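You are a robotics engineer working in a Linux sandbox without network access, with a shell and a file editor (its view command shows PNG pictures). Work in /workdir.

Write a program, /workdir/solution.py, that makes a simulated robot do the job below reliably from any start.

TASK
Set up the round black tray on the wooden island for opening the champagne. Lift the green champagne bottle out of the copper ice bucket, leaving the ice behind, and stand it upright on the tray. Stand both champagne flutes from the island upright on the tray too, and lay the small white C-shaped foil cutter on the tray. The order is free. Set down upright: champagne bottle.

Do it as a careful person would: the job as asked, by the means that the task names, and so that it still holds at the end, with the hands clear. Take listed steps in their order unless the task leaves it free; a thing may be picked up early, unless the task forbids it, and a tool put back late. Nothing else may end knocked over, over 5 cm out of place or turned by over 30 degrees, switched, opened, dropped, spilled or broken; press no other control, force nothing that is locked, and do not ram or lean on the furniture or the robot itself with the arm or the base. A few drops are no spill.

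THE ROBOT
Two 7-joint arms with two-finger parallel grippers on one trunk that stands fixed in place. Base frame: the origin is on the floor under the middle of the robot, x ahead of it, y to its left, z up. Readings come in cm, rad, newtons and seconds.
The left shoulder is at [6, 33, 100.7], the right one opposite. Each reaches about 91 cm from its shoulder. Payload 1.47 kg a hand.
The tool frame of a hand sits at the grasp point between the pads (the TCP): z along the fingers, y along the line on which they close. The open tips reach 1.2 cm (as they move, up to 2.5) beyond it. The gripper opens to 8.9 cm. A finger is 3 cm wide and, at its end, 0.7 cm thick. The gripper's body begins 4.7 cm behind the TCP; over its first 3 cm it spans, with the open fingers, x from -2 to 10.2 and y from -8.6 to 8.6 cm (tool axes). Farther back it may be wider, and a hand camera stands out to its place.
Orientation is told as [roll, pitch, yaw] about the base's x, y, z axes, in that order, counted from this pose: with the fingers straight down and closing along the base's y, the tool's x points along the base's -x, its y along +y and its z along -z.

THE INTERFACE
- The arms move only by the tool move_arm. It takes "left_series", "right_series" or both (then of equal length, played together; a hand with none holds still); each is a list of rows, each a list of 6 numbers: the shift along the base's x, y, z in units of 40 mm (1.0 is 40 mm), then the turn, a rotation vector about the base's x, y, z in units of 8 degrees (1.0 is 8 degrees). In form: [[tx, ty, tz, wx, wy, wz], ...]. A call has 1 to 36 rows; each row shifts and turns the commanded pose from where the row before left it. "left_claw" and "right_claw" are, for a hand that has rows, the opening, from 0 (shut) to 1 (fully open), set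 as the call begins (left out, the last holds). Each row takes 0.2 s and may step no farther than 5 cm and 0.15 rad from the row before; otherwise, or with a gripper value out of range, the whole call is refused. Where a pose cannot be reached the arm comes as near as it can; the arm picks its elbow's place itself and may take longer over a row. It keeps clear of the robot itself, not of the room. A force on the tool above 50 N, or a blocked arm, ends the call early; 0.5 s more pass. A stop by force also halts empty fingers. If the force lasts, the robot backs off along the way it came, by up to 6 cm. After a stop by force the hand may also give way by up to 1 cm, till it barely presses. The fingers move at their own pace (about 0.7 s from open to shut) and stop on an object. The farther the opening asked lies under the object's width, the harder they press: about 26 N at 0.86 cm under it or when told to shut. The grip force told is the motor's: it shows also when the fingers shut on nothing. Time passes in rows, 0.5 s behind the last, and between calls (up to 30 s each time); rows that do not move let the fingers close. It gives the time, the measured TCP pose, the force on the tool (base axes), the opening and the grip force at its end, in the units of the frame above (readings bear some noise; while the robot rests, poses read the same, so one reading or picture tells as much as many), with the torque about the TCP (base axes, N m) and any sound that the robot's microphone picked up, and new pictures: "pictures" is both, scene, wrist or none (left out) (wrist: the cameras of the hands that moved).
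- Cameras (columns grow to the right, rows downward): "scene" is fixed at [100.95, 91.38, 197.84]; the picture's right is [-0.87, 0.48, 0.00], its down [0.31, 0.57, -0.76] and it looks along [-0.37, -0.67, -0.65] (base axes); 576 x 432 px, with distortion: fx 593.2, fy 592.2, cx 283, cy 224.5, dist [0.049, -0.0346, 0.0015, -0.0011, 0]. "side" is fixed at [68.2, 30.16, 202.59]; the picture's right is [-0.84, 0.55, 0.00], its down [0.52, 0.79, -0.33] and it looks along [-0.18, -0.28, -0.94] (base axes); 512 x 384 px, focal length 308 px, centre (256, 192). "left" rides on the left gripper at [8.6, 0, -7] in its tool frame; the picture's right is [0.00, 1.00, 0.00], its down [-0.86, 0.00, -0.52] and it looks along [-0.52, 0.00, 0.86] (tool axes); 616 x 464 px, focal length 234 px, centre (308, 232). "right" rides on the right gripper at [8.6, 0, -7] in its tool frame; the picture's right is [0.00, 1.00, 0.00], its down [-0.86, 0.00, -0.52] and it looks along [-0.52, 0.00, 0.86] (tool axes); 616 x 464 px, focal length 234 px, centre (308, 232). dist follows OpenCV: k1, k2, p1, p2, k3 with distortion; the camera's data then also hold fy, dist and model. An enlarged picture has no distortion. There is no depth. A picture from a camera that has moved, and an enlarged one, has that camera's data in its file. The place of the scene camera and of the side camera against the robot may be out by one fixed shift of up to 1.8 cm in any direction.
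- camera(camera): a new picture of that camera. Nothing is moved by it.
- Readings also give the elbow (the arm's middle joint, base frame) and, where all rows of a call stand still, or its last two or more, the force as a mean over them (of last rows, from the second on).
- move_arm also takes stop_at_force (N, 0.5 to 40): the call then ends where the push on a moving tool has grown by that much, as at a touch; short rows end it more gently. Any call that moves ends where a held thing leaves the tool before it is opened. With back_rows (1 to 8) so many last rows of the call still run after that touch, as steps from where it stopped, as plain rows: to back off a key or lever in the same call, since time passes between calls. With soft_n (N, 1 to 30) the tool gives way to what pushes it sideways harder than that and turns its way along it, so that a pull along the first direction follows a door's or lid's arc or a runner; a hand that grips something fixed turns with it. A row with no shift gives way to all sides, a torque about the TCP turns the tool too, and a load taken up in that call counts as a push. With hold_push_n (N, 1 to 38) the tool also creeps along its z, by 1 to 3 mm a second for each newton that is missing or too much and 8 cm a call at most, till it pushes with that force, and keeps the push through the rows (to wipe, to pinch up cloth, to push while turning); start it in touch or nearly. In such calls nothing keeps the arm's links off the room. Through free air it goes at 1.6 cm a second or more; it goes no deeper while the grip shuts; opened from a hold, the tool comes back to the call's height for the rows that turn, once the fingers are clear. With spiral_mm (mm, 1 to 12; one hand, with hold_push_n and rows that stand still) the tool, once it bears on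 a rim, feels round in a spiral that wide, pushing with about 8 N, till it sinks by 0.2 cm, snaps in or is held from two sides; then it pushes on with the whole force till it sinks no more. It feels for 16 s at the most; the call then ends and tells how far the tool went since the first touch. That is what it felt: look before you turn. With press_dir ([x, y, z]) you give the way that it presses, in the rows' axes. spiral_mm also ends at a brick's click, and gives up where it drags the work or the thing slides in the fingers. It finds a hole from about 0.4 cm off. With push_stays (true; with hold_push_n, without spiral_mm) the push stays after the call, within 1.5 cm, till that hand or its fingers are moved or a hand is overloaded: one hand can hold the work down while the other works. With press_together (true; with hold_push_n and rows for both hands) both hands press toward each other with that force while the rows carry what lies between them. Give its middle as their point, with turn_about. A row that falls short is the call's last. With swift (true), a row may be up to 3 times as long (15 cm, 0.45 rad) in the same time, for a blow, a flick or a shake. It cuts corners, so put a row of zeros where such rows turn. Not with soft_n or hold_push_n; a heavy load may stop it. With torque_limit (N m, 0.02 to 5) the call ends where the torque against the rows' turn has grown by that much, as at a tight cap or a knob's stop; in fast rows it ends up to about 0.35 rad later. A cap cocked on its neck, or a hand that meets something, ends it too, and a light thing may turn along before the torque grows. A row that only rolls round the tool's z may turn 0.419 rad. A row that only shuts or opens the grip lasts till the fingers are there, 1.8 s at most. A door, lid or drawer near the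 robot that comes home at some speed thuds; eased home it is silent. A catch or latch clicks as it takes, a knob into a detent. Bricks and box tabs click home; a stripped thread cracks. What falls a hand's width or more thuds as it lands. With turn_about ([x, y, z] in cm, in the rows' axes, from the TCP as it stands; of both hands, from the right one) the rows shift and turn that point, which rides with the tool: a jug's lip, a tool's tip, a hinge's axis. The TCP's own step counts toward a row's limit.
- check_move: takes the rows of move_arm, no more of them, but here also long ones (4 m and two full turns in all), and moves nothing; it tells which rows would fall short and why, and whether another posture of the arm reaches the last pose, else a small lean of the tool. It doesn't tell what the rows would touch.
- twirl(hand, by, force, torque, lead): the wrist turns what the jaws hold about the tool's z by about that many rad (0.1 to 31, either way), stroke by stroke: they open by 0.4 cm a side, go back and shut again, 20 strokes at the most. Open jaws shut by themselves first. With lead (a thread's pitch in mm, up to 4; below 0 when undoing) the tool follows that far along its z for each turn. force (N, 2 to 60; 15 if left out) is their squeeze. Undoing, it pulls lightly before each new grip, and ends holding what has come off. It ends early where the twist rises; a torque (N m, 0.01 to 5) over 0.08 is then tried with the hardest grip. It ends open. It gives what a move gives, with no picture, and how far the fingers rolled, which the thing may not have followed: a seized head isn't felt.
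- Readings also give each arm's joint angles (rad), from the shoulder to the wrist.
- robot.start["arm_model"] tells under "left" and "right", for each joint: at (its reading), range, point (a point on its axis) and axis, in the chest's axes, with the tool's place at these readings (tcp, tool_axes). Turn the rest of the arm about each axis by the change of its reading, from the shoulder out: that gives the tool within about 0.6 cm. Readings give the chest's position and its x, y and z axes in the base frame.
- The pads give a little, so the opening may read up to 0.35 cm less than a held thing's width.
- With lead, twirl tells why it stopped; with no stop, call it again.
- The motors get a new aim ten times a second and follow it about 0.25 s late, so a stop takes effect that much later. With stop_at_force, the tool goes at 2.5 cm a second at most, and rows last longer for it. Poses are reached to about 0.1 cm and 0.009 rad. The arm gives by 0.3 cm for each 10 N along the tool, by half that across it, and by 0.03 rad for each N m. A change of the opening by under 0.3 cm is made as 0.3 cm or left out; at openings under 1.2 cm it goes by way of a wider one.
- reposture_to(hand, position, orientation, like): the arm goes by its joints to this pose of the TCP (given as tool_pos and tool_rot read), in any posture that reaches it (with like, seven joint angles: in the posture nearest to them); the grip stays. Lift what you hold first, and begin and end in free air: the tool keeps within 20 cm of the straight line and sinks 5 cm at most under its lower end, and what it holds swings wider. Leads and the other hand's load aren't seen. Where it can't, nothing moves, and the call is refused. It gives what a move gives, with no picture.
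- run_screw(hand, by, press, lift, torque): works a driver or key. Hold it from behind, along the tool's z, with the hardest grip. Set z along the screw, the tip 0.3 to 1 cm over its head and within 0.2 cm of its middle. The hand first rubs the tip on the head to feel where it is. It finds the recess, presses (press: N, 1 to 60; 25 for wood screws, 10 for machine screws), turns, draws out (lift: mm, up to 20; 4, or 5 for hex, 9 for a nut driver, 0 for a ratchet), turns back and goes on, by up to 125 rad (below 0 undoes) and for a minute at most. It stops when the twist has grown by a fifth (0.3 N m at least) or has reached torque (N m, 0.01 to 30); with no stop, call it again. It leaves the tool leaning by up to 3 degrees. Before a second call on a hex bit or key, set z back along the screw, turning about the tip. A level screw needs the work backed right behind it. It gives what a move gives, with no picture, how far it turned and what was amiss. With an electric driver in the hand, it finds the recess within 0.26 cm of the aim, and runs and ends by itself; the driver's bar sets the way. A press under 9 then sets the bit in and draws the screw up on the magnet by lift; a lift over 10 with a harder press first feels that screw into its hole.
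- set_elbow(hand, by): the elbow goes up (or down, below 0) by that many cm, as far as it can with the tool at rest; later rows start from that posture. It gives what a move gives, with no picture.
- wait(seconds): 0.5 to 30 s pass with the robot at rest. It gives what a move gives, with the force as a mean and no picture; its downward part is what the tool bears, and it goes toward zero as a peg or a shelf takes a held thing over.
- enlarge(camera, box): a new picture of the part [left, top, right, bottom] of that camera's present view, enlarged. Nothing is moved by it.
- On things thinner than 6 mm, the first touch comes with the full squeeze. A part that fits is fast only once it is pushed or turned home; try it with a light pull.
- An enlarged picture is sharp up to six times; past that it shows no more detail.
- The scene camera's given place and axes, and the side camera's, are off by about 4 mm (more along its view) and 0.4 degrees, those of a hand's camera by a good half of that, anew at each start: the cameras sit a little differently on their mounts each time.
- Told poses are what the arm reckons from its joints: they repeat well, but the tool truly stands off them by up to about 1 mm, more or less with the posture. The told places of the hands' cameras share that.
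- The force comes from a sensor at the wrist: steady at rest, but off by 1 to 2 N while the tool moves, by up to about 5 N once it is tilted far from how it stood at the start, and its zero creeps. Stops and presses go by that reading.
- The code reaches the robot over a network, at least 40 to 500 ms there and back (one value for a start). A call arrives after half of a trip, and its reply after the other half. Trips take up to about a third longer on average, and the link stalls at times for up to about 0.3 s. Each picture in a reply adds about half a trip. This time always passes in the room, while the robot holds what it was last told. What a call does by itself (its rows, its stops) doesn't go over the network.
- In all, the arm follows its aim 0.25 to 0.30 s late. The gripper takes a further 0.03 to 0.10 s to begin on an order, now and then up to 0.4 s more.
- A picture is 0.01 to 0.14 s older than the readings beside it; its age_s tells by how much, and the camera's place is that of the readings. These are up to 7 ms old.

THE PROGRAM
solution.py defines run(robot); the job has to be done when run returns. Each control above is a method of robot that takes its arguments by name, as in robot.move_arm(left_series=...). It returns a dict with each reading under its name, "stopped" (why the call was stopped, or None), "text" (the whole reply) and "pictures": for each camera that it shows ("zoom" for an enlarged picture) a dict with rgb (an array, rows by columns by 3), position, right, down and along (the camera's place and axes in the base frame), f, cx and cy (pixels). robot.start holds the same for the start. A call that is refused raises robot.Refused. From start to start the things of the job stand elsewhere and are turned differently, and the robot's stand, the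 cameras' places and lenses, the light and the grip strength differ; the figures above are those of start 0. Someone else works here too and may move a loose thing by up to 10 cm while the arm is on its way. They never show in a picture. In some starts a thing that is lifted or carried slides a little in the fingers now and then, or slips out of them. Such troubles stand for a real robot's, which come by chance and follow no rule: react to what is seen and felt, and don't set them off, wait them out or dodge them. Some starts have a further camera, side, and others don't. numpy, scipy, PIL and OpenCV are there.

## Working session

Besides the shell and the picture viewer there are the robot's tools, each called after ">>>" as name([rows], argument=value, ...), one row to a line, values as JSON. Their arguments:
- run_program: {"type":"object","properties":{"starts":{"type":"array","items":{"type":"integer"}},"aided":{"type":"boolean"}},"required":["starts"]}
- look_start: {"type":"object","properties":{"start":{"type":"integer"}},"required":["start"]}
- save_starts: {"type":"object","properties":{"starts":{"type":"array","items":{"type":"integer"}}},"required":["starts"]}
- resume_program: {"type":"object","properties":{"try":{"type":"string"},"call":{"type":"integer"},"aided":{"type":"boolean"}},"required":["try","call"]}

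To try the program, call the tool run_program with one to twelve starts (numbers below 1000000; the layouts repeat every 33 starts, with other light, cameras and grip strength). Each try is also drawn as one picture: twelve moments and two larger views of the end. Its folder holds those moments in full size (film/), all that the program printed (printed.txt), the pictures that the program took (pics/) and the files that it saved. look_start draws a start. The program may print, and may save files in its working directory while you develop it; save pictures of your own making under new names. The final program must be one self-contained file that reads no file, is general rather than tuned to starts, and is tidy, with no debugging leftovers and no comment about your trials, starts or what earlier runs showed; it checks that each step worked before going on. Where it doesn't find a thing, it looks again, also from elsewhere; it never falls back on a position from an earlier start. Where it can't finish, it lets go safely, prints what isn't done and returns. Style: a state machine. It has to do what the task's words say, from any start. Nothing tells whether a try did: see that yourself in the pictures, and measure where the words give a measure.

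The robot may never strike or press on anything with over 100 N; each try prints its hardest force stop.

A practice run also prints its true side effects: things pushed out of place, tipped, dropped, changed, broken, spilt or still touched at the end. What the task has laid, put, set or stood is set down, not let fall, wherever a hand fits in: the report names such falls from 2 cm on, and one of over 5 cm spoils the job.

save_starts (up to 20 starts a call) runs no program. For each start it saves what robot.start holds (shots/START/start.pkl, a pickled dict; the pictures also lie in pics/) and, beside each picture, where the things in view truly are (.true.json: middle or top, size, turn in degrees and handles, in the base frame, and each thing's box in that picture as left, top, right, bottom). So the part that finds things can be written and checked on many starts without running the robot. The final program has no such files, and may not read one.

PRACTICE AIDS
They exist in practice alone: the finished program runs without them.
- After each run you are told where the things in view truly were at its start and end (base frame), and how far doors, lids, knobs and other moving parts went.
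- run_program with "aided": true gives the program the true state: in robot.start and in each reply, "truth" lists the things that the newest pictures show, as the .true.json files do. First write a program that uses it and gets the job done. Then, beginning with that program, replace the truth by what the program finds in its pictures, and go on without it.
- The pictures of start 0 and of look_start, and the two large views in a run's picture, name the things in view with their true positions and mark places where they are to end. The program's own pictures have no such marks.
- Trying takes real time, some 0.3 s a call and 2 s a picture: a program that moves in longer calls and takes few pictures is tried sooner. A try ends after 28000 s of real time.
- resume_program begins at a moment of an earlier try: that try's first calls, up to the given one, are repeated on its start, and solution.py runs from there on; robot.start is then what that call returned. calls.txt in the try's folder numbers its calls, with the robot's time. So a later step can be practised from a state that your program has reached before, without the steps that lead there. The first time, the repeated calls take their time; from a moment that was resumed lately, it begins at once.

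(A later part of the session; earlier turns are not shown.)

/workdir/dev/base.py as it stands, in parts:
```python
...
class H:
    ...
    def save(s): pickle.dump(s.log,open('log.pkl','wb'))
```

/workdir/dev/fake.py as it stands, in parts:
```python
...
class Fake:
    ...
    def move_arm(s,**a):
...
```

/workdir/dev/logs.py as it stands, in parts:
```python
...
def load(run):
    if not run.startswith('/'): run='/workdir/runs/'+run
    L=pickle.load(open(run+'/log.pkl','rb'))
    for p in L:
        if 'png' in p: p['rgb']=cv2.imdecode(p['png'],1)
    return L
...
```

View /workdir/runs/038_start134/film.png

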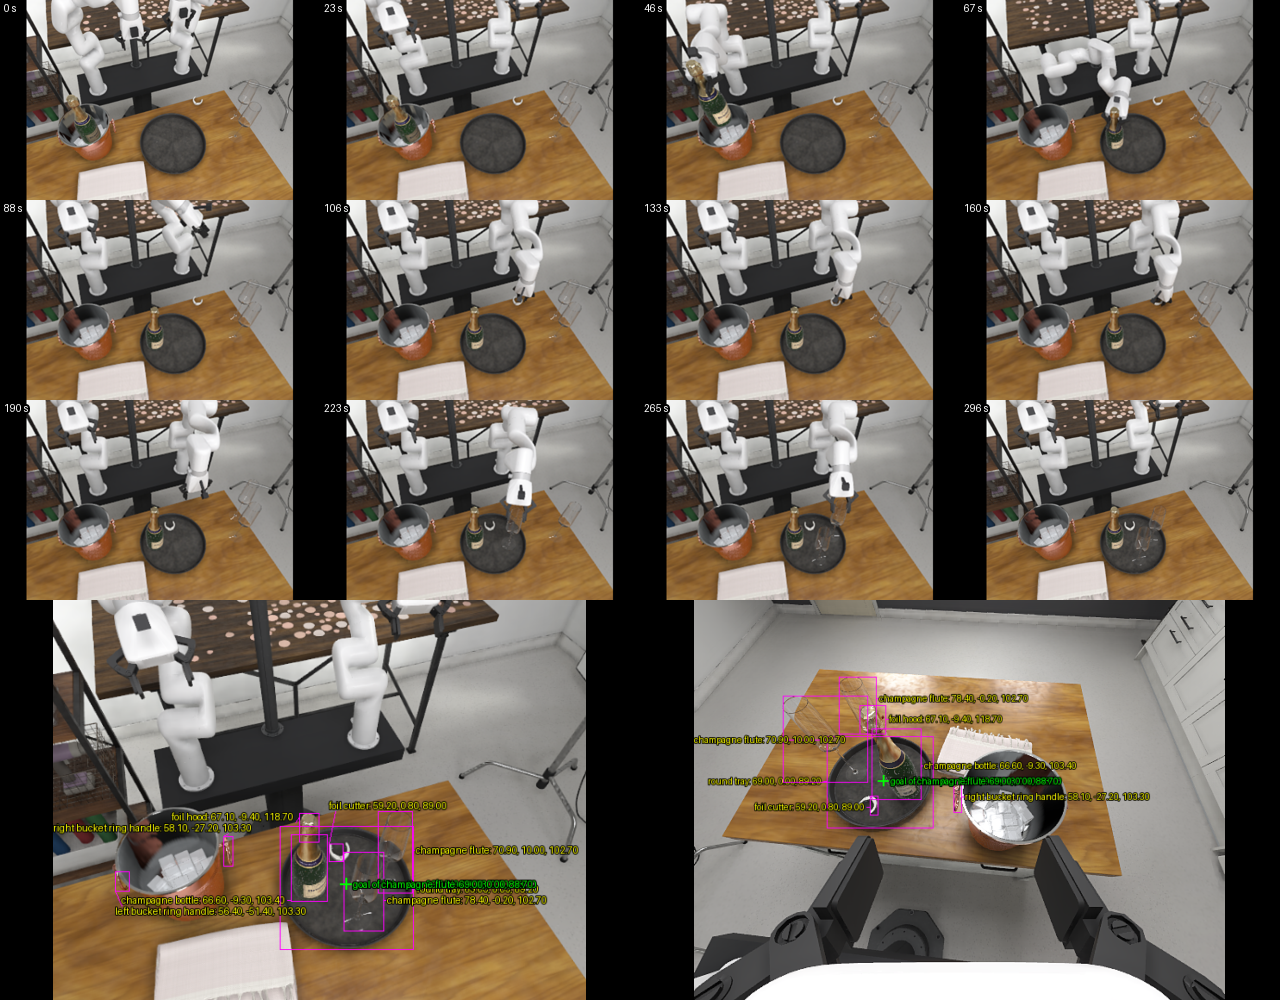

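View /workdir/runs/038_start128/film.png

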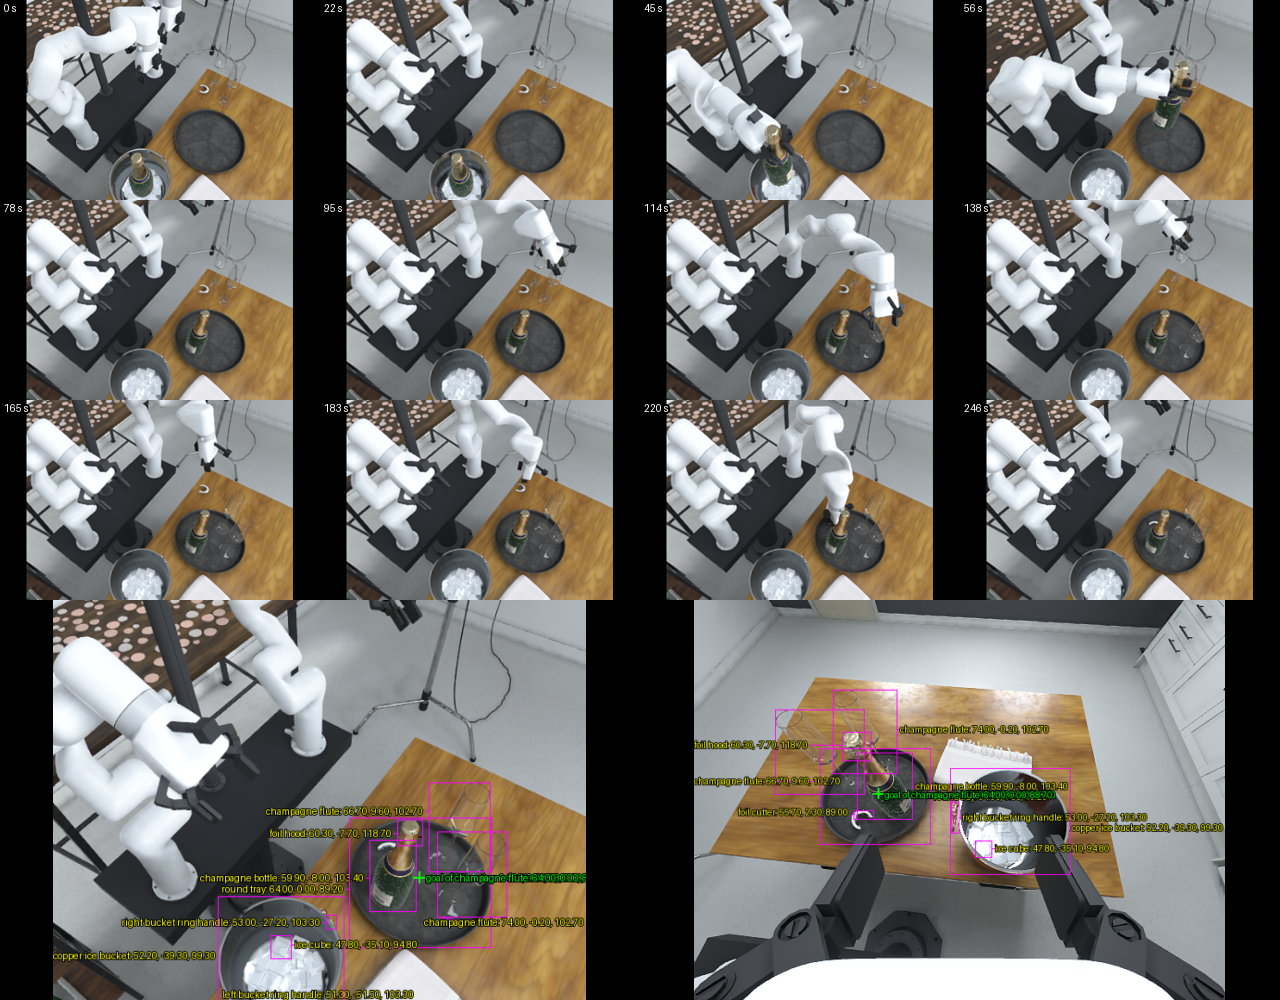

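View /workdir/runs/038_start133/film.png

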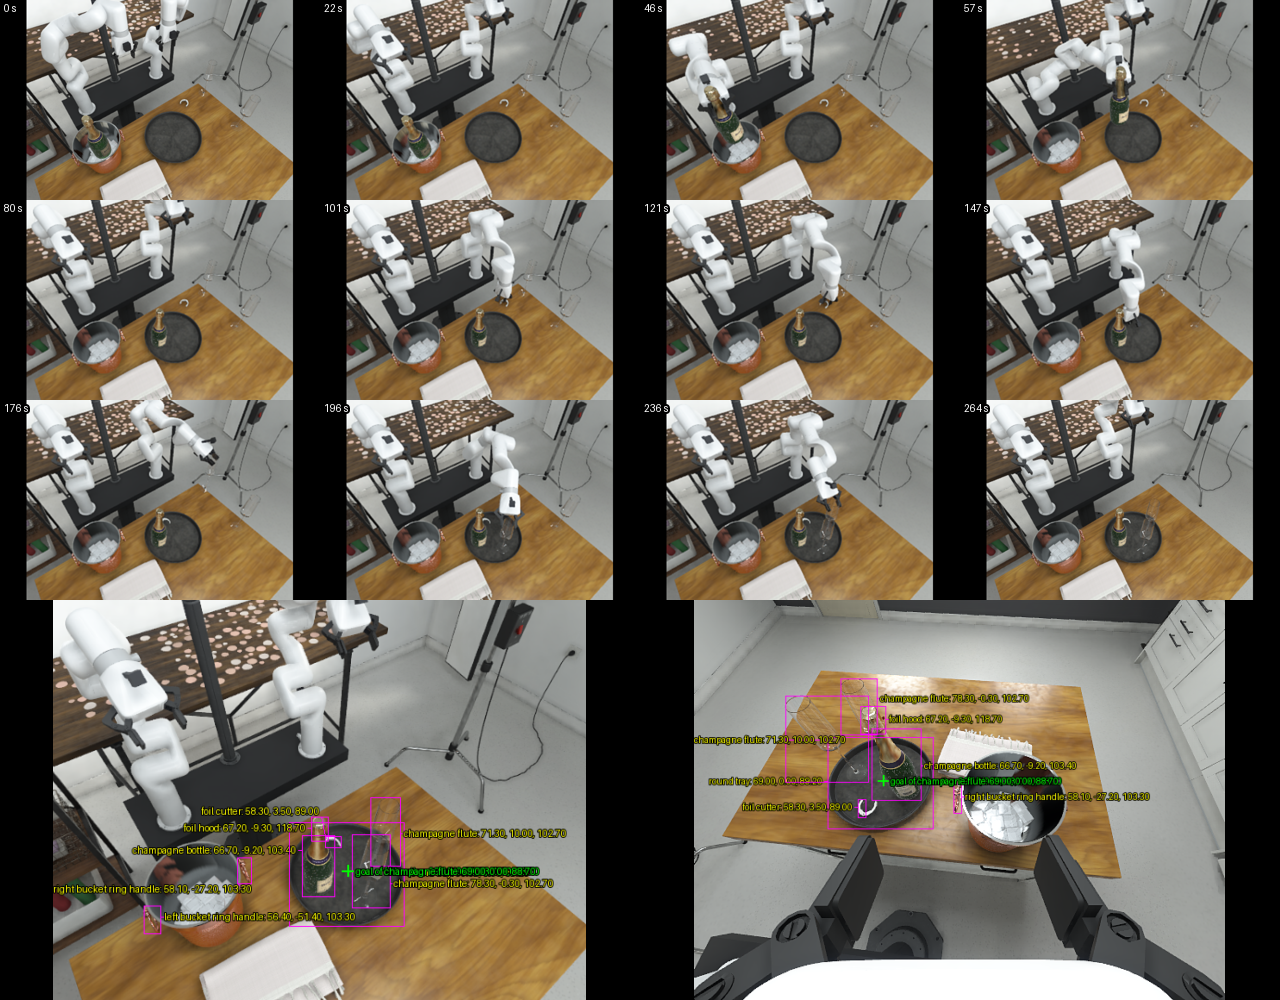

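```bash
cd /workdir && ls runs/038_start128/pics | head -8; ls runs/038_start128/pics | wc -l; f=$(ls runs/038_start128/pics/*left*.json | sed -n 10p); echo $f; cat $f | head -40
```

```text
000_left.json
000_left.png
000_right.json
000_right.png
000_scene.json
000_scene.png
000_side.json
000_side.png
166
runs/038_start128/pics/063_left.json
{"position": [58.52, 27.34, 131.56], "right": [0.0407, -0.9992, 0.0004], "down": [-0.991, -0.0405, -0.128], "along": [0.1279, 0.0048, -0.9918], "f": 234.2, "cx": 308.0, "cy": 232.0, "age_s": 0.02}
```

```bash
cd /workdir && python3 - <<'E'
import json,glob,os
for s in (128,133,134):
    print('==',s)
    for f in sorted(glob.glob(f'runs/038_start{s}/pics/*_left.json')):
        d=json.load(open(f))
        if d['position'][2]<118: print(os.path.basename(f)[:3],d['position'],end=' | ')
    print()
E
for s in 128 133 134; do echo == $s; awk '{printf "%s:%s:%s ", $1,$2,substr($4,1,1)}' runs/038_start$s/calls.txt | fold -w 200; echo; done
```

```text
== 128
138 [53.32, 32.81, 109.43] | 139 [53.33, 32.78, 109.44] | 141 [52.87, 32.84, 106.04] | 143 [52.73, 33.13, 102.5] | 150 [52.78, 33.12, 99.76] | 155 [52.74, 33.2, 113.37] | 157 [50.78, 32.73, 110.23] | 158 [50.77, 32.73, 110.23] | 160 [50.58, 32.67, 106.18] | 163 [50.45, 32.64, 102.51] | 169 [50.58, 32.7, 99.73] | 172 [50.63, 32.69, 101.59] | 175 [52.77, 27.35, 101.71] | 177 [54.9, 22.25, 101.61] | 179 [56.2, 16.49, 101.72] | 181 [56.53, 10.59, 101.7] | 187 [56.35, 10.58, 110.07] | 
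== 133
066 [53.23, 14.83, 114.48] | 069 [55.73, 14.11, 109.78] | 070 [55.72, 14.12, 109.79] | 072 [55.89, 13.52, 105.94] | 074 [56.11, 13.73, 102.47] | 085 [55.77, 13.7, 111.77] | 087 [59.46, 13.92, 109.6] | 088 [59.46, 13.96, 109.61] | 090 [59.39, 13.81, 106.07] | 093 [59.47, 13.9, 102.49] | 100 [59.47, 13.87, 99.8] | 102 [59.48, 13.85, 101.73] | 106 [62.43, 10.5, 101.72] | 108 [65.19, 7.7, 101.7] | 110 [67.19, 5.58, 101.82] | 112 [68.56, 3.65, 101.71] | 118 [68.51, 3.61, 110.07] | 122 [65.48, 13.14, 113.51] | 
== 134
071 [55.38, 20.71, 109.68] | 072 [55.38, 20.72, 109.69] | 074 [55.29, 20.67, 105.17] | 076 [55.35, 20.89, 101.75] | 084 [55.2, 20.53, 99.81] | 086 [55.28, 20.57, 101.85] | 092 [58.34, 16.67, 113.76] | 095 [55.03, 18.13, 108.99] | 096 [55.04, 18.11, 108.99] | 098 [55.1, 18.24, 105.2] | 100 [54.99, 18.27, 101.66] | 108 [55.14, 18.21, 99.8] | 112 [55.14, 18.18, 113.68] | 115 [53.6, 18.19, 109.0] | 116 [53.6, 18.18, 109.02] | 118 [53.41, 18.07, 105.42] | 120 [53.47, 18.12, 101.68] | 127 [53.52, 18.09, 99.77] | 129 [53.55, 18.17, 101.74] | 133 [59.61, 13.39, 101.78] | 135 [65.07, 9.59, 101.71] | 137 [67.32, 3.54, 101.86] | 143 [67.28, 3.63, 110.17] | 147 [64.63, 15.07, 117.0] | 
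== 128
1:3.0:m 2:8.8:m 3:9.0:c 4:9.2:c 5:12.2:m 6:12.3:c 7:12.6:c 8:14.9:m 9:15.1:c 10:15.3:c 11:22.1:m 12:24.5:m 13:24.6:c 14:26.6:m 15:26.8:c 16:27.0:c 17:28.6:m 18:28.8:c 19:30.4:m 20:30.5:c 21:32.4:m 22:
34.2:m 23:36.8:m 24:36.9:c 25:45.0:m 26:45.2:c 27:45.4:c 28:48.3:m 29:48.5:c 30:50.6:m 31:50.7:c 32:52.9:m 33:53.0:c 34:56.1:m 35:56.2:c 36:56.5:c 37:60.9:m 38:65.0:m 39:66.2:m 40:67.5:m 41:70.4:m 42:
73.4:m 43:73.5:c 44:77.7:m 45:80.5:m 46:80.7:c 47:82.9:m 48:83.0:c 49:85.3:m 50:85.4:c 51:85.8:c 52:87.3:m 53:87.4:c 54:89.1:m 55:89.3:c 56:91.0:m 57:92.6:m 58:92.8:c 59:94.7:m 60:94.9:c 61:97.4:m 62:
97.6:c 63:97.8:c 64:100.7:m 65:100.8:c 66:103.0:m 67:103.1:c 68:105.1:m 69:105.2:c 70:107.3:m 71:107.4:c 72:107.7:c 73:112.5:m 74:114.2:m 75:116.2:m 76:116.4:c 77:119.7:m 78:119.8:c 79:122.3:m 80:122.
5:c 81:125.2:m 82:125.3:c 83:125.7:c 84:127.4:m 85:127.5:c 86:129.4:m 87:129.5:c 88:131.2:m 89:132.8:m 90:133.0:c 91:135.0:m 92:135.1:c 93:137.7:m 94:137.8:c 95:138.1:c 96:141.1:m 97:141.2:c 98:143.5:
m 99:143.7:c 100:146.0:m 101:146.2:c 102:148.4:m 103:148.5:c 104:148.8:c 105:153.7:m 106:155.1:m 107:157.2:m 108:157.3:c 109:159.3:m 110:162.3:m 111:162.4:c 112:164.8:m 113:164.9:c 114:167.5:m 115:167
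.6:c 116:168.0:c 117:169.8:m 118:169.9:c 119:171.8:m 120:171.9:c 121:173.8:m 122:177.2:m 123:178.4:m 124:179.9:m 125:181.7:m 126:181.9:c 127:183.4:m 128:185.1:m 129:187.5:m 130:187.7:c 131:190.1:m 132
:190.2:c 133:190.5:c 134:192.5:m 135:192.6:c 136:194.5:m 137:194.6:c 138:196.5:m 139:199.9:m 140:201.1:m 141:202.6:m 142:204.4:m 143:204.6:c 144:206.7:m 145:206.9:c 146:207.1:c 147:209.8:m 148:209.9:c
 149:211.9:m 150:212.0:c 151:214.0:m 152:214.1:c 153:216.1:m 154:216.2:c 155:216.5:c 156:220.5:m 157:221.9:m 158:224.3:m 159:224.5:c 160:229.4:m 161:232.1:m 162:232.2:c 163:232.4:c 164:235.4:m 165:235
.5:c 166:235.8:c 167:238.1:m 168:238.2:c 169:238.5:c 170:246.1:m 
== 133
1:2.9:m 2:8.7:m 3:8.9:c 4:9.1:c 5:12.1:m 6:12.2:c 7:12.5:c 8:14.9:m 9:15.0:c 10:15.2:c 11:22.2:m 12:24.6:m 13:24.8:c 14:26.9:m 15:27.0:c 16:27.2:c 17:28.8:m 18:28.9:c 19:30.6:m 20:30.7:c 21:32.5:m 22:
34.4:m 23:37.4:m 24:37.5:c 25:45.9:m 26:46.0:c 27:46.2:c 28:49.8:m 29:49.9:c 30:52.0:m 31:52.1:c 32:55.0:m 33:55.1:c 34:57.2:m 35:57.3:c 36:57.7:c 37:61.5:m 38:65.8:m 39:67.0:m 40:68.3:m 41:69.6:m 42:
72.1:m 43:75.3:m 44:75.4:c 45:80.5:m 46:82.6:m 47:85.2:m 48:85.3:c 49:87.6:m 50:87.8:c 51:90.0:m 52:90.2:c 53:92.5:m 54:92.6:c 55:94.9:m 56:95.0:c 57:95.4:c 58:97.2:m 59:97.3:c 60:99.3:m 61:99.4:c 62:
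101.4:m 63:104.8:m 64:106.1:m 65:107.8:m 66:109.7:m 67:111.3:m 68:113.8:m 69:113.9:c 70:116.6:m 71:116.8:c 72:117.1:c 73:118.9:m 74:119.1:c 75:121.0:m 76:121.1:c 77:122.9:m 78:126.5:m 79:127.7:m 80:12
9.2:m 81:131.1:m 82:131.2:c 83:133.4:m 84:133.6:c 85:133.8:c 86:136.5:m 87:136.7:c 88:138.6:m 89:138.8:c 90:140.8:m 91:140.9:c 92:142.8:m 93:143.0:c 94:143.2:c 95:147.1:m 96:148.6:m 97:151.1:m 98:151.
3:c 99:153.7:m 100:156.4:m 101:156.5:c 102:158.8:m 103:158.9:c 104:161.3:m 105:161.4:c 106:163.7:m 107:163.8:c 108:164.2:c 109:165.9:m 110:166.0:c 111:167.7:m 112:168.0:c 113:169.6:m 114:171.3:m 115:1
71.4:c 116:173.4:m 117:173.6:c 118:176.1:m 119:176.3:c 120:176.6:c 121:179.3:m 122:179.5:c 123:181.5:m 124:181.6:c 125:183.6:m 126:183.8:c 127:185.8:m 128:185.9:c 129:188.0:m 130:188.1:c 131:190.1:m 1
32:190.2:c 133:190.5:c 134:195.6:m 135:197.3:m 136:199.5:m 137:199.7:c 138:202.8:m 139:202.9:c 140:205.1:m 141:205.2:c 142:207.6:m 143:207.7:c 144:208.0:c 145:209.6:m 146:209.8:c 147:211.4:m 148:211.6
:c 149:213.2:m 150:214.9:m 151:215.1:c 152:217.1:m 153:217.2:c 154:219.8:m 155:219.9:c 156:220.2:c 157:223.4:m 158:223.5:c 159:225.8:m 160:225.9:c 161:228.2:m 162:228.3:c 163:230.5:m 164:230.6:c 165:2
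30.9:c 166:235.8:m 167:237.3:m 168:239.3:m 169:239.5:c 170:246.2:m 171:247.7:r 172:250.3:m 173:250.5:c 174:250.7:c 175:253.7:m 176:253.8:c 177:254.0:c 178:256.4:m 179:256.5:c 180:256.8:c 181:264.4:m 
== 134
1:2.9:m 2:8.8:m 3:9.0:c 4:9.3:c 5:12.4:m 6:12.5:c 7:12.9:c 8:15.3:m 9:15.6:c 10:15.8:c 11:22.7:m 12:25.2:m 13:25.4:c 14:27.4:m 15:27.6:c 16:27.9:c 17:29.6:m 18:29.8:c 19:31.5:m 20:31.7:c 21:33.6:m 22:
35.3:m 23:38.3:m 24:38.4:c 25:46.2:m 26:46.4:c 27:46.7:c 28:49.6:m 29:49.8:c 30:52.8:m 31:53.0:c 32:55.1:m 33:55.3:c 34:57.5:m 35:57.7:c 36:58.2:c 37:62.7:m 38:67.1:m 39:68.4:m 40:69.7:m 41:73.5:m 42:
75.8:m 43:76.0:c 44:81.1:m 45:83.1:m 46:85.8:m 47:86.0:c 48:88.3:m 49:88.5:c 50:90.8:m 51:91.0:c 52:93.3:m 53:93.5:c 54:96.0:m 55:96.2:c 56:98.6:m 57:98.8:c 58:99.2:c 59:101.3:m 60:101.5:c 61:103.5:m 
62:103.7:c 63:105.6:m 64:108.7:m 65:110.0:m 66:111.5:m 67:113.5:m 68:113.8:c 69:116.0:m 70:116.2:c 71:116.5:c 72:118.9:m 73:120.4:m 74:123.0:m 75:123.2:c 76:126.0:m 77:126.2:c 78:126.6:c 79:128.4:m 80
:128.6:c 81:130.7:m 82:130.8:c 83:132.8:m 84:135.9:m 85:137.2:m 86:138.9:m 87:140.8:m 88:141.0:c 89:142.9:m 90:144.6:m 91:147.2:m 92:147.4:c 93:150.3:m 94:150.5:c 95:150.9:c 96:152.8:m 97:153.0:c 98:1
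54.9:m 99:155.1:c 100:157.0:m 101:160.2:m 102:161.5:m 103:163.4:m 104:165.3:m 105:165.5:c 106:167.7:m 107:167.9:c 108:168.2:c 109:171.2:m 110:171.3:c 111:173.6:m 112:173.7:c 113:176.0:m 114:176.2:c 11
5:176.4:c 116:180.3:m 117:182.0:m 118:184.5:m 119:184.7:c 120:187.1:m 121:189.8:m 122:190.0:c 123:192.3:m 124:192.5:c 125:194.9:m 126:195.1:c 127:197.6:m 128:197.7:c 129:198.2:c 130:199.9:m 131:200.1:
c 132:201.9:m 133:202.1:c 134:204.1:m 135:205.8:m 136:206.0:c 137:208.1:m 138:208.2:c 139:210.7:m 140:210.8:c 141:211.2:c 142:214.1:m 143:214.3:c 144:216.5:m 145:216.7:c 146:218.7:m 147:218.9:c 148:22
1.0:m 149:221.2:c 150:223.3:m 151:223.5:c 152:225.7:m 153:225.8:c 154:226.2:c 155:231.1:m 156:232.8:m 157:234.9:m 158:235.1:c 159:238.3:m 160:238.5:c 161:240.8:m 162:241.1:c 163:243.3:m 164:243.5:c 16
5:243.8:c 166:245.4:m 167:245.7:c 168:247.4:m 169:247.6:c 170:249.2:m 171:250.9:m 172:251.1:c 173:253.2:m 174:253.4:c 175:256.1:m 176:256.2:c 177:256.5:c 178:259.7:m 179:259.9:c 180:262.1:m 181:262.3:
c 182:264.6:m 183:264.8:c 184:265.1:c 185:270.0:m 186:271.7:m 187:273.9:m 188:274.1:c 189:278.7:m 190:281.4:m 191:281.5:c 192:281.8:c 193:284.9:m 194:285.1:c 195:285.4:c 196:287.8:m 197:288.0:c 198:28
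8.3:c 199:296.0:m 
```

```bash
cd /workdir && python3 - <<'E'
from PIL import Image, ImageDraw
rows=[(128,['143','150','155','169']),(133,['074','085','093','100']),(134,['084','086','092','108']),(134,['112','120','127','129'])]
W,H=340,256
im=Image.new('RGB',(4*W,4*H))
for r,(s,ns) in enumerate(rows):
    for c,n in enumerate(ns):
        p=Image.open(f'runs/038_start{s}/pics/{n}_left.png').convert('RGB').crop((138,150,478,406))
        ImageDraw.Draw(p).text((4,4),f'{s}/{n}',fill=(255,0,0))
        im.paste(p,(c*W,r*H))
im.save('dev/slips038.png')
E
```

```text
(no output)
```

View /workdir/dev/slips038.png

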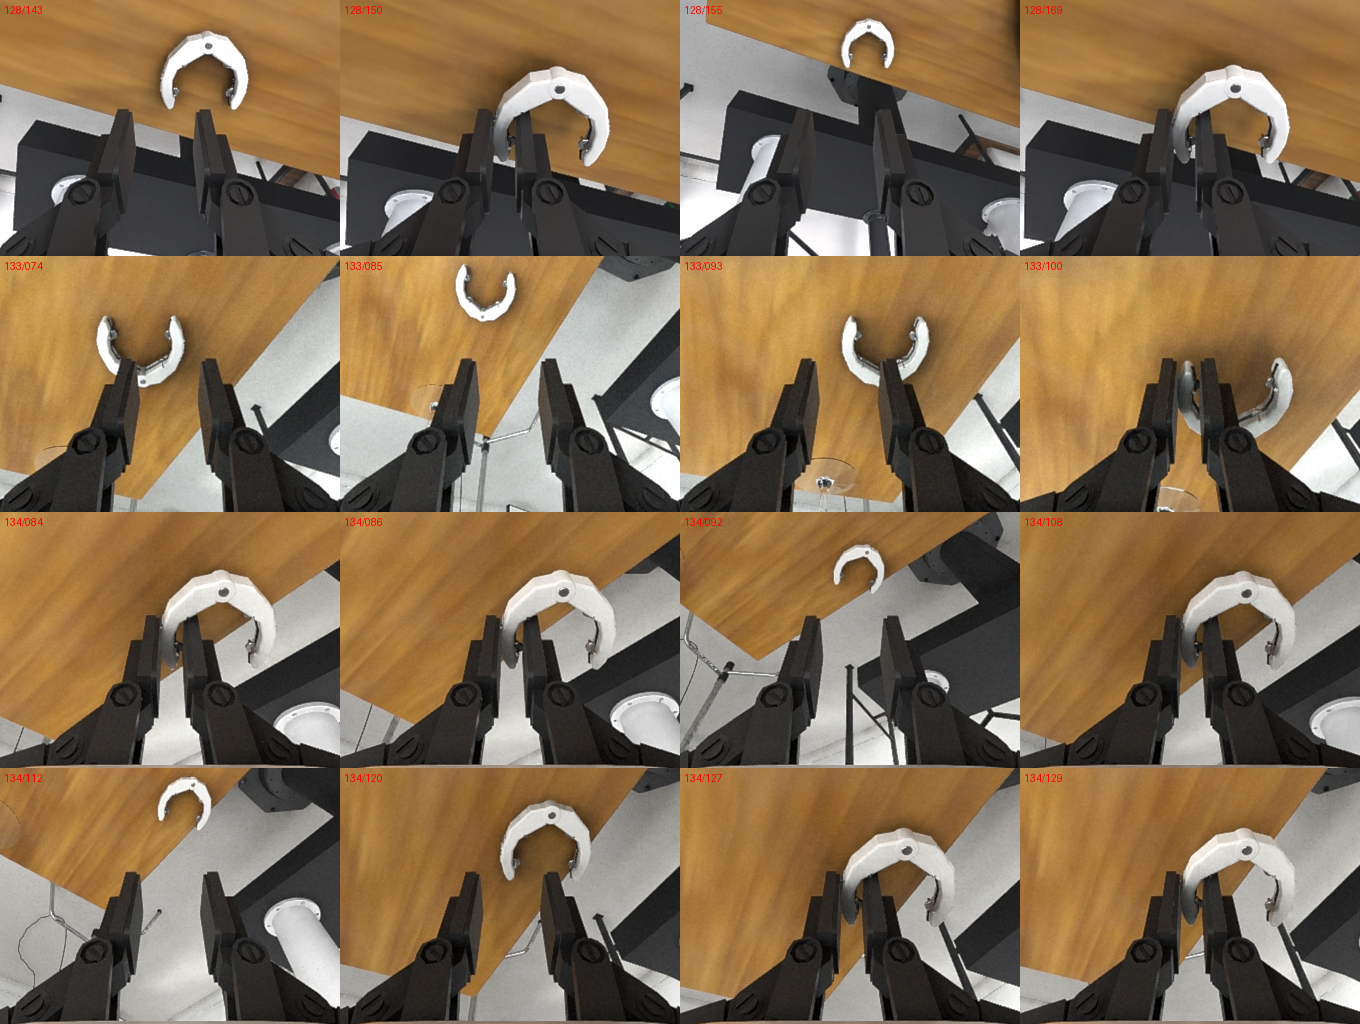

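```bash
cd /workdir && cp dev/core.py dev/core_f.py && cat > solution.py <<'E'
import numpy as np
def run(robot):
    def show(tag, r):
        print(tag, 't', r['clock'], 'z', r['left_tool_pos'][2], 'gap', r['left_finger_gap'], 'grip', r['left_gripper_force'],
              'F', r['left_ft_force'], r['stopped'])
    show('start', robot.start)
    for i in range(3):
        show('rest', robot.move_arm(left_series=[[0]*6]*4, pictures='wrist' if i == 0 else 'none'))
    for i in range(10):
        r = robot.move_arm(left_series=[[0, 0, 0.05, 0, 0, 0]]*2, pictures='wrist')
        show('up', r)
        if r['stopped']:
            show('after', robot.move_arm(left_series=[[0]*6]*2, pictures='wrist'))
            break
E
```

```text
(no output)
```

>>> resume_program(try="038_start133", call=65)

```text
start 133: the program ran to its end; ended at 117 s after 7 calls; force stops 0; side effects: none; picture: runs/039_start133/film.png
truly, at the start (base frame, cm): champagne bottle middle [57.1, -39.0, 112.0], turned 90.0 degrees; round tray middle [69.0, 0.0, 89.2], turned 90.0 degrees; foil cutter middle [54.5, 24.0, 88.6], turned -65.0 degrees; champagne flute middle [54.7, 41.0, 102.3], turned 3.0 degrees; champagne flute middle [87.6, 37.7, 102.3], turned 33.0 degrees; foil cutter jaw middle [51.6, 23.1, 88.6], turned to -0.0 degrees (shut 0.0, open 22.0); right bucket ring handle middle [58.1, -27.2, 103.3], turned to 0.1 degrees (shut 0.0, open 150.0); foil hood middle [57.6, -38.9, 127.3], turned 90.0 degrees
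truly, at the end (base frame, cm): champagne bottle middle [66.7, -9.2, 103.4], turned 67.0 degrees; round tray middle [69.0, 0.0, 89.2], turned 90.0 degrees; foil cutter middle [55.1, 23.7, 88.6], turned -75.0 degrees; champagne flute middle [54.7, 41.0, 102.3], turned 3.0 degrees; champagne flute middle [87.6, 37.7, 102.3], turned 33.0 degrees; foil cutter jaw middle [52.1, 23.3, 88.6], turned to -0.0 degrees (shut 0.0, open 22.0); right island drawer middle [65.2, 12.5, 71.6], slid to 0.0 (shut 0.0, open 33.0); right bucket ring handle middle [58.1, -27.2, 103.3], turned to 0.1 degrees (shut 0.0, open 150.0); foil hood middle [67.2, -9.3, 118.7], turned 67.0 degrees; left bucket ring handle middle [56.4, -51.4, 103.3], turned to -0.1 degrees (shut 0.0, open 150.0)
truly, parts that move: foil cutter jaw turns from 0 (shut) to 22 (open) degrees: -0 at the start, -0 to -0 on the way, -0 at the end; right bucket ring handle turns from 0 (shut) to 150 (open) degrees: 0.1 at the start, 0.1 to 0.1 on the way, 0.1 at the end; left bucket ring handle turns from 0 (shut) to 150 (open) degrees: -0.1 at the start, -0.1 to -0.1 on the way, -0.1 at the end; right island drawer slides from 0 (shut) to 330 (open) mm: 0 at the start, 0 to 0 on the way, 0 at the end
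start t 107.8 z 90.7 gap 1.25 grip 27.6 F [0.1, 0.2, 0.0] None
rest t 109.3 z 90.7 gap 1.25 grip 28.1 F [-0.2, 0.2, 0.0] None
rest t 110.8 z 90.7 gap 1.25 grip 27.7 F [-0.1, 0.2, 0.1] None
rest t 112.3 z 90.7 gap 1.25 grip 28.2 F [0.0, 0.1, -0.1] None
up t 113.5 z 91.12 gap 1.25 grip 27.3 F [-0.1, -0.2, -0.5] None
up t 114.6 z 91.55 gap 1.25 grip 27.6 F [-0.4, -0.3, -0.4] None
up t 116.0 z 91.94 gap 0.0 grip 22.4 F [-0.2, 0.0, 0.0] stopped in row 2 (left hand): the held thing left the tool; the commanded pose is now the measured one
after t 117.2 z 91.92 gap 0.0 grip 22.9 F [-0.2, 0.0, -0.2] None
```

>>> resume_program(try="038_start128", call=124)

```text
start 128: the program ran to its end; ended at 194 s after 11 calls; force stops 0; side effects: none; picture: runs/040_start128/film.png
truly, at the start (base frame, cm): champagne bottle middle [52.1, -39.0, 112.0], turned 90.0 degrees; round tray middle [64.0, 0.0, 89.2], turned 90.0 degrees; foil cutter middle [46.9, 26.7, 88.6], turned -160.0 degrees; champagne flute middle [48.7, 36.1, 102.3], turned 66.0 degrees; champagne flute middle [60.1, 27.0, 102.3], turned 51.0 degrees; right bucket ring handle middle [53.0, -27.2, 103.3], turned to 0.1 degrees (shut 0.0, open 150.0); foil hood middle [52.6, -38.9, 127.3], turned 90.0 degrees; ice cube middle [51.0, -32.8, 94.8], turned -169.0 degrees
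truly, at the end (base frame, cm): champagne bottle middle [59.9, -8.0, 103.4], turned 122.0 degrees; round tray middle [64.0, 0.0, 89.2], turned 90.0 degrees; foil cutter middle [44.9, 26.5, 88.6], turned -169.0 degrees; champagne flute middle [66.7, 9.7, 102.7], turned 40.0 degrees; champagne flute middle [74.0, -0.2, 102.7], turned 5.0 degrees; foil cutter jaw middle [44.8, 29.5, 88.6], turned to -0.0 degrees (shut 0.0, open 22.0); right island drawer middle [60.2, 12.5, 71.6], slid to 0.0 (shut 0.0, open 33.0); foil hood middle [60.3, -7.7, 118.7], turned 122.0 degrees; right bucket ring handle middle [53.0, -27.2, 103.3], turned to 0.1 degrees (shut 0.0, open 150.0); left bucket ring handle middle [51.3, -51.5, 103.3], turned to -0.1 degrees (shut 0.0, open 150.0); copper ice bucket middle [52.2, -39.3, 99.3], turned 86.0 degrees; ice cube middle [47.8, -35.1, 94.8], turned -169.0 degrees
truly, parts that move: right bucket ring handle turns from 0 (shut) to 150 (open) degrees: 0.1 at the start, 0.1 to 0.1 on the way, 0.1 at the end; left bucket ring handle turns from 0 (shut) to 150 (open) degrees: -0.1 at the start, -0.1 to -0.1 on the way, -0.1 at the end; foil cutter jaw turns from 0 (shut) to 22 (open) degrees: -0 at the start, -0 to -0 on the way, -0 at the end; right island drawer slides from 0 (shut) to 330 (open) mm: 0 at the start, 0 to 0 on the way, 0 at the end
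start t 179.9 z 90.74 gap 1.23 grip 20.7 F [0.2, -0.1, 0.2] None
rest t 181.3 z 90.74 gap 1.23 grip 21.2 F [0.1, -0.2, 0.2] None
rest t 182.8 z 90.74 gap 1.23 grip 21.1 F [0.3, -0.2, -0.2] None
rest t 184.3 z 90.74 gap 1.23 grip 20.6 F [0.2, 0.1, -0.1] None
up t 185.4 z 91.15 gap 1.23 grip 20.7 F [-0.1, 0.0, -0.4] None
up t 186.5 z 91.51 gap 1.23 grip 20.7 F [0.2, 0.1, -0.3] None
up t 187.7 z 91.92 gap 1.23 grip 21.2 F [0.0, -0.3, -0.3] None
up t 188.8 z 92.32 gap 1.23 grip 20.8 F [0.0, 0.0, -0.6] None
up t 189.9 z 92.78 gap 1.23 grip 21.0 F [0.1, 0.0, 0.0] None
up t 191.0 z 93.08 gap 1.23 grip 20.8 F [0.3, -0.1, -0.2] None
up t 192.3 z 93.56 gap 0.0 grip 16.9 F [-0.2, -0.1, -0.1] stopped in row 2 (left hand): the held thing left the tool; the commanded pose is now the measured one
after t 193.4 z 93.54 gap 0.0 grip 16.9 F [-0.1, 0.0, -0.1] None
```

```bash
cd /workdir && cp solution.py dev/exp_cutter_slip.py && cp dev/core.py solution.py && ls runs | tail -4
```

```text
038_start133
038_start134
039_start133
040_start128
```

```bash
cd /workdir && cmp solution.py runs/038_start123/solution.py && echo "identical to the tested program"
```

```text
identical to the tested program
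```

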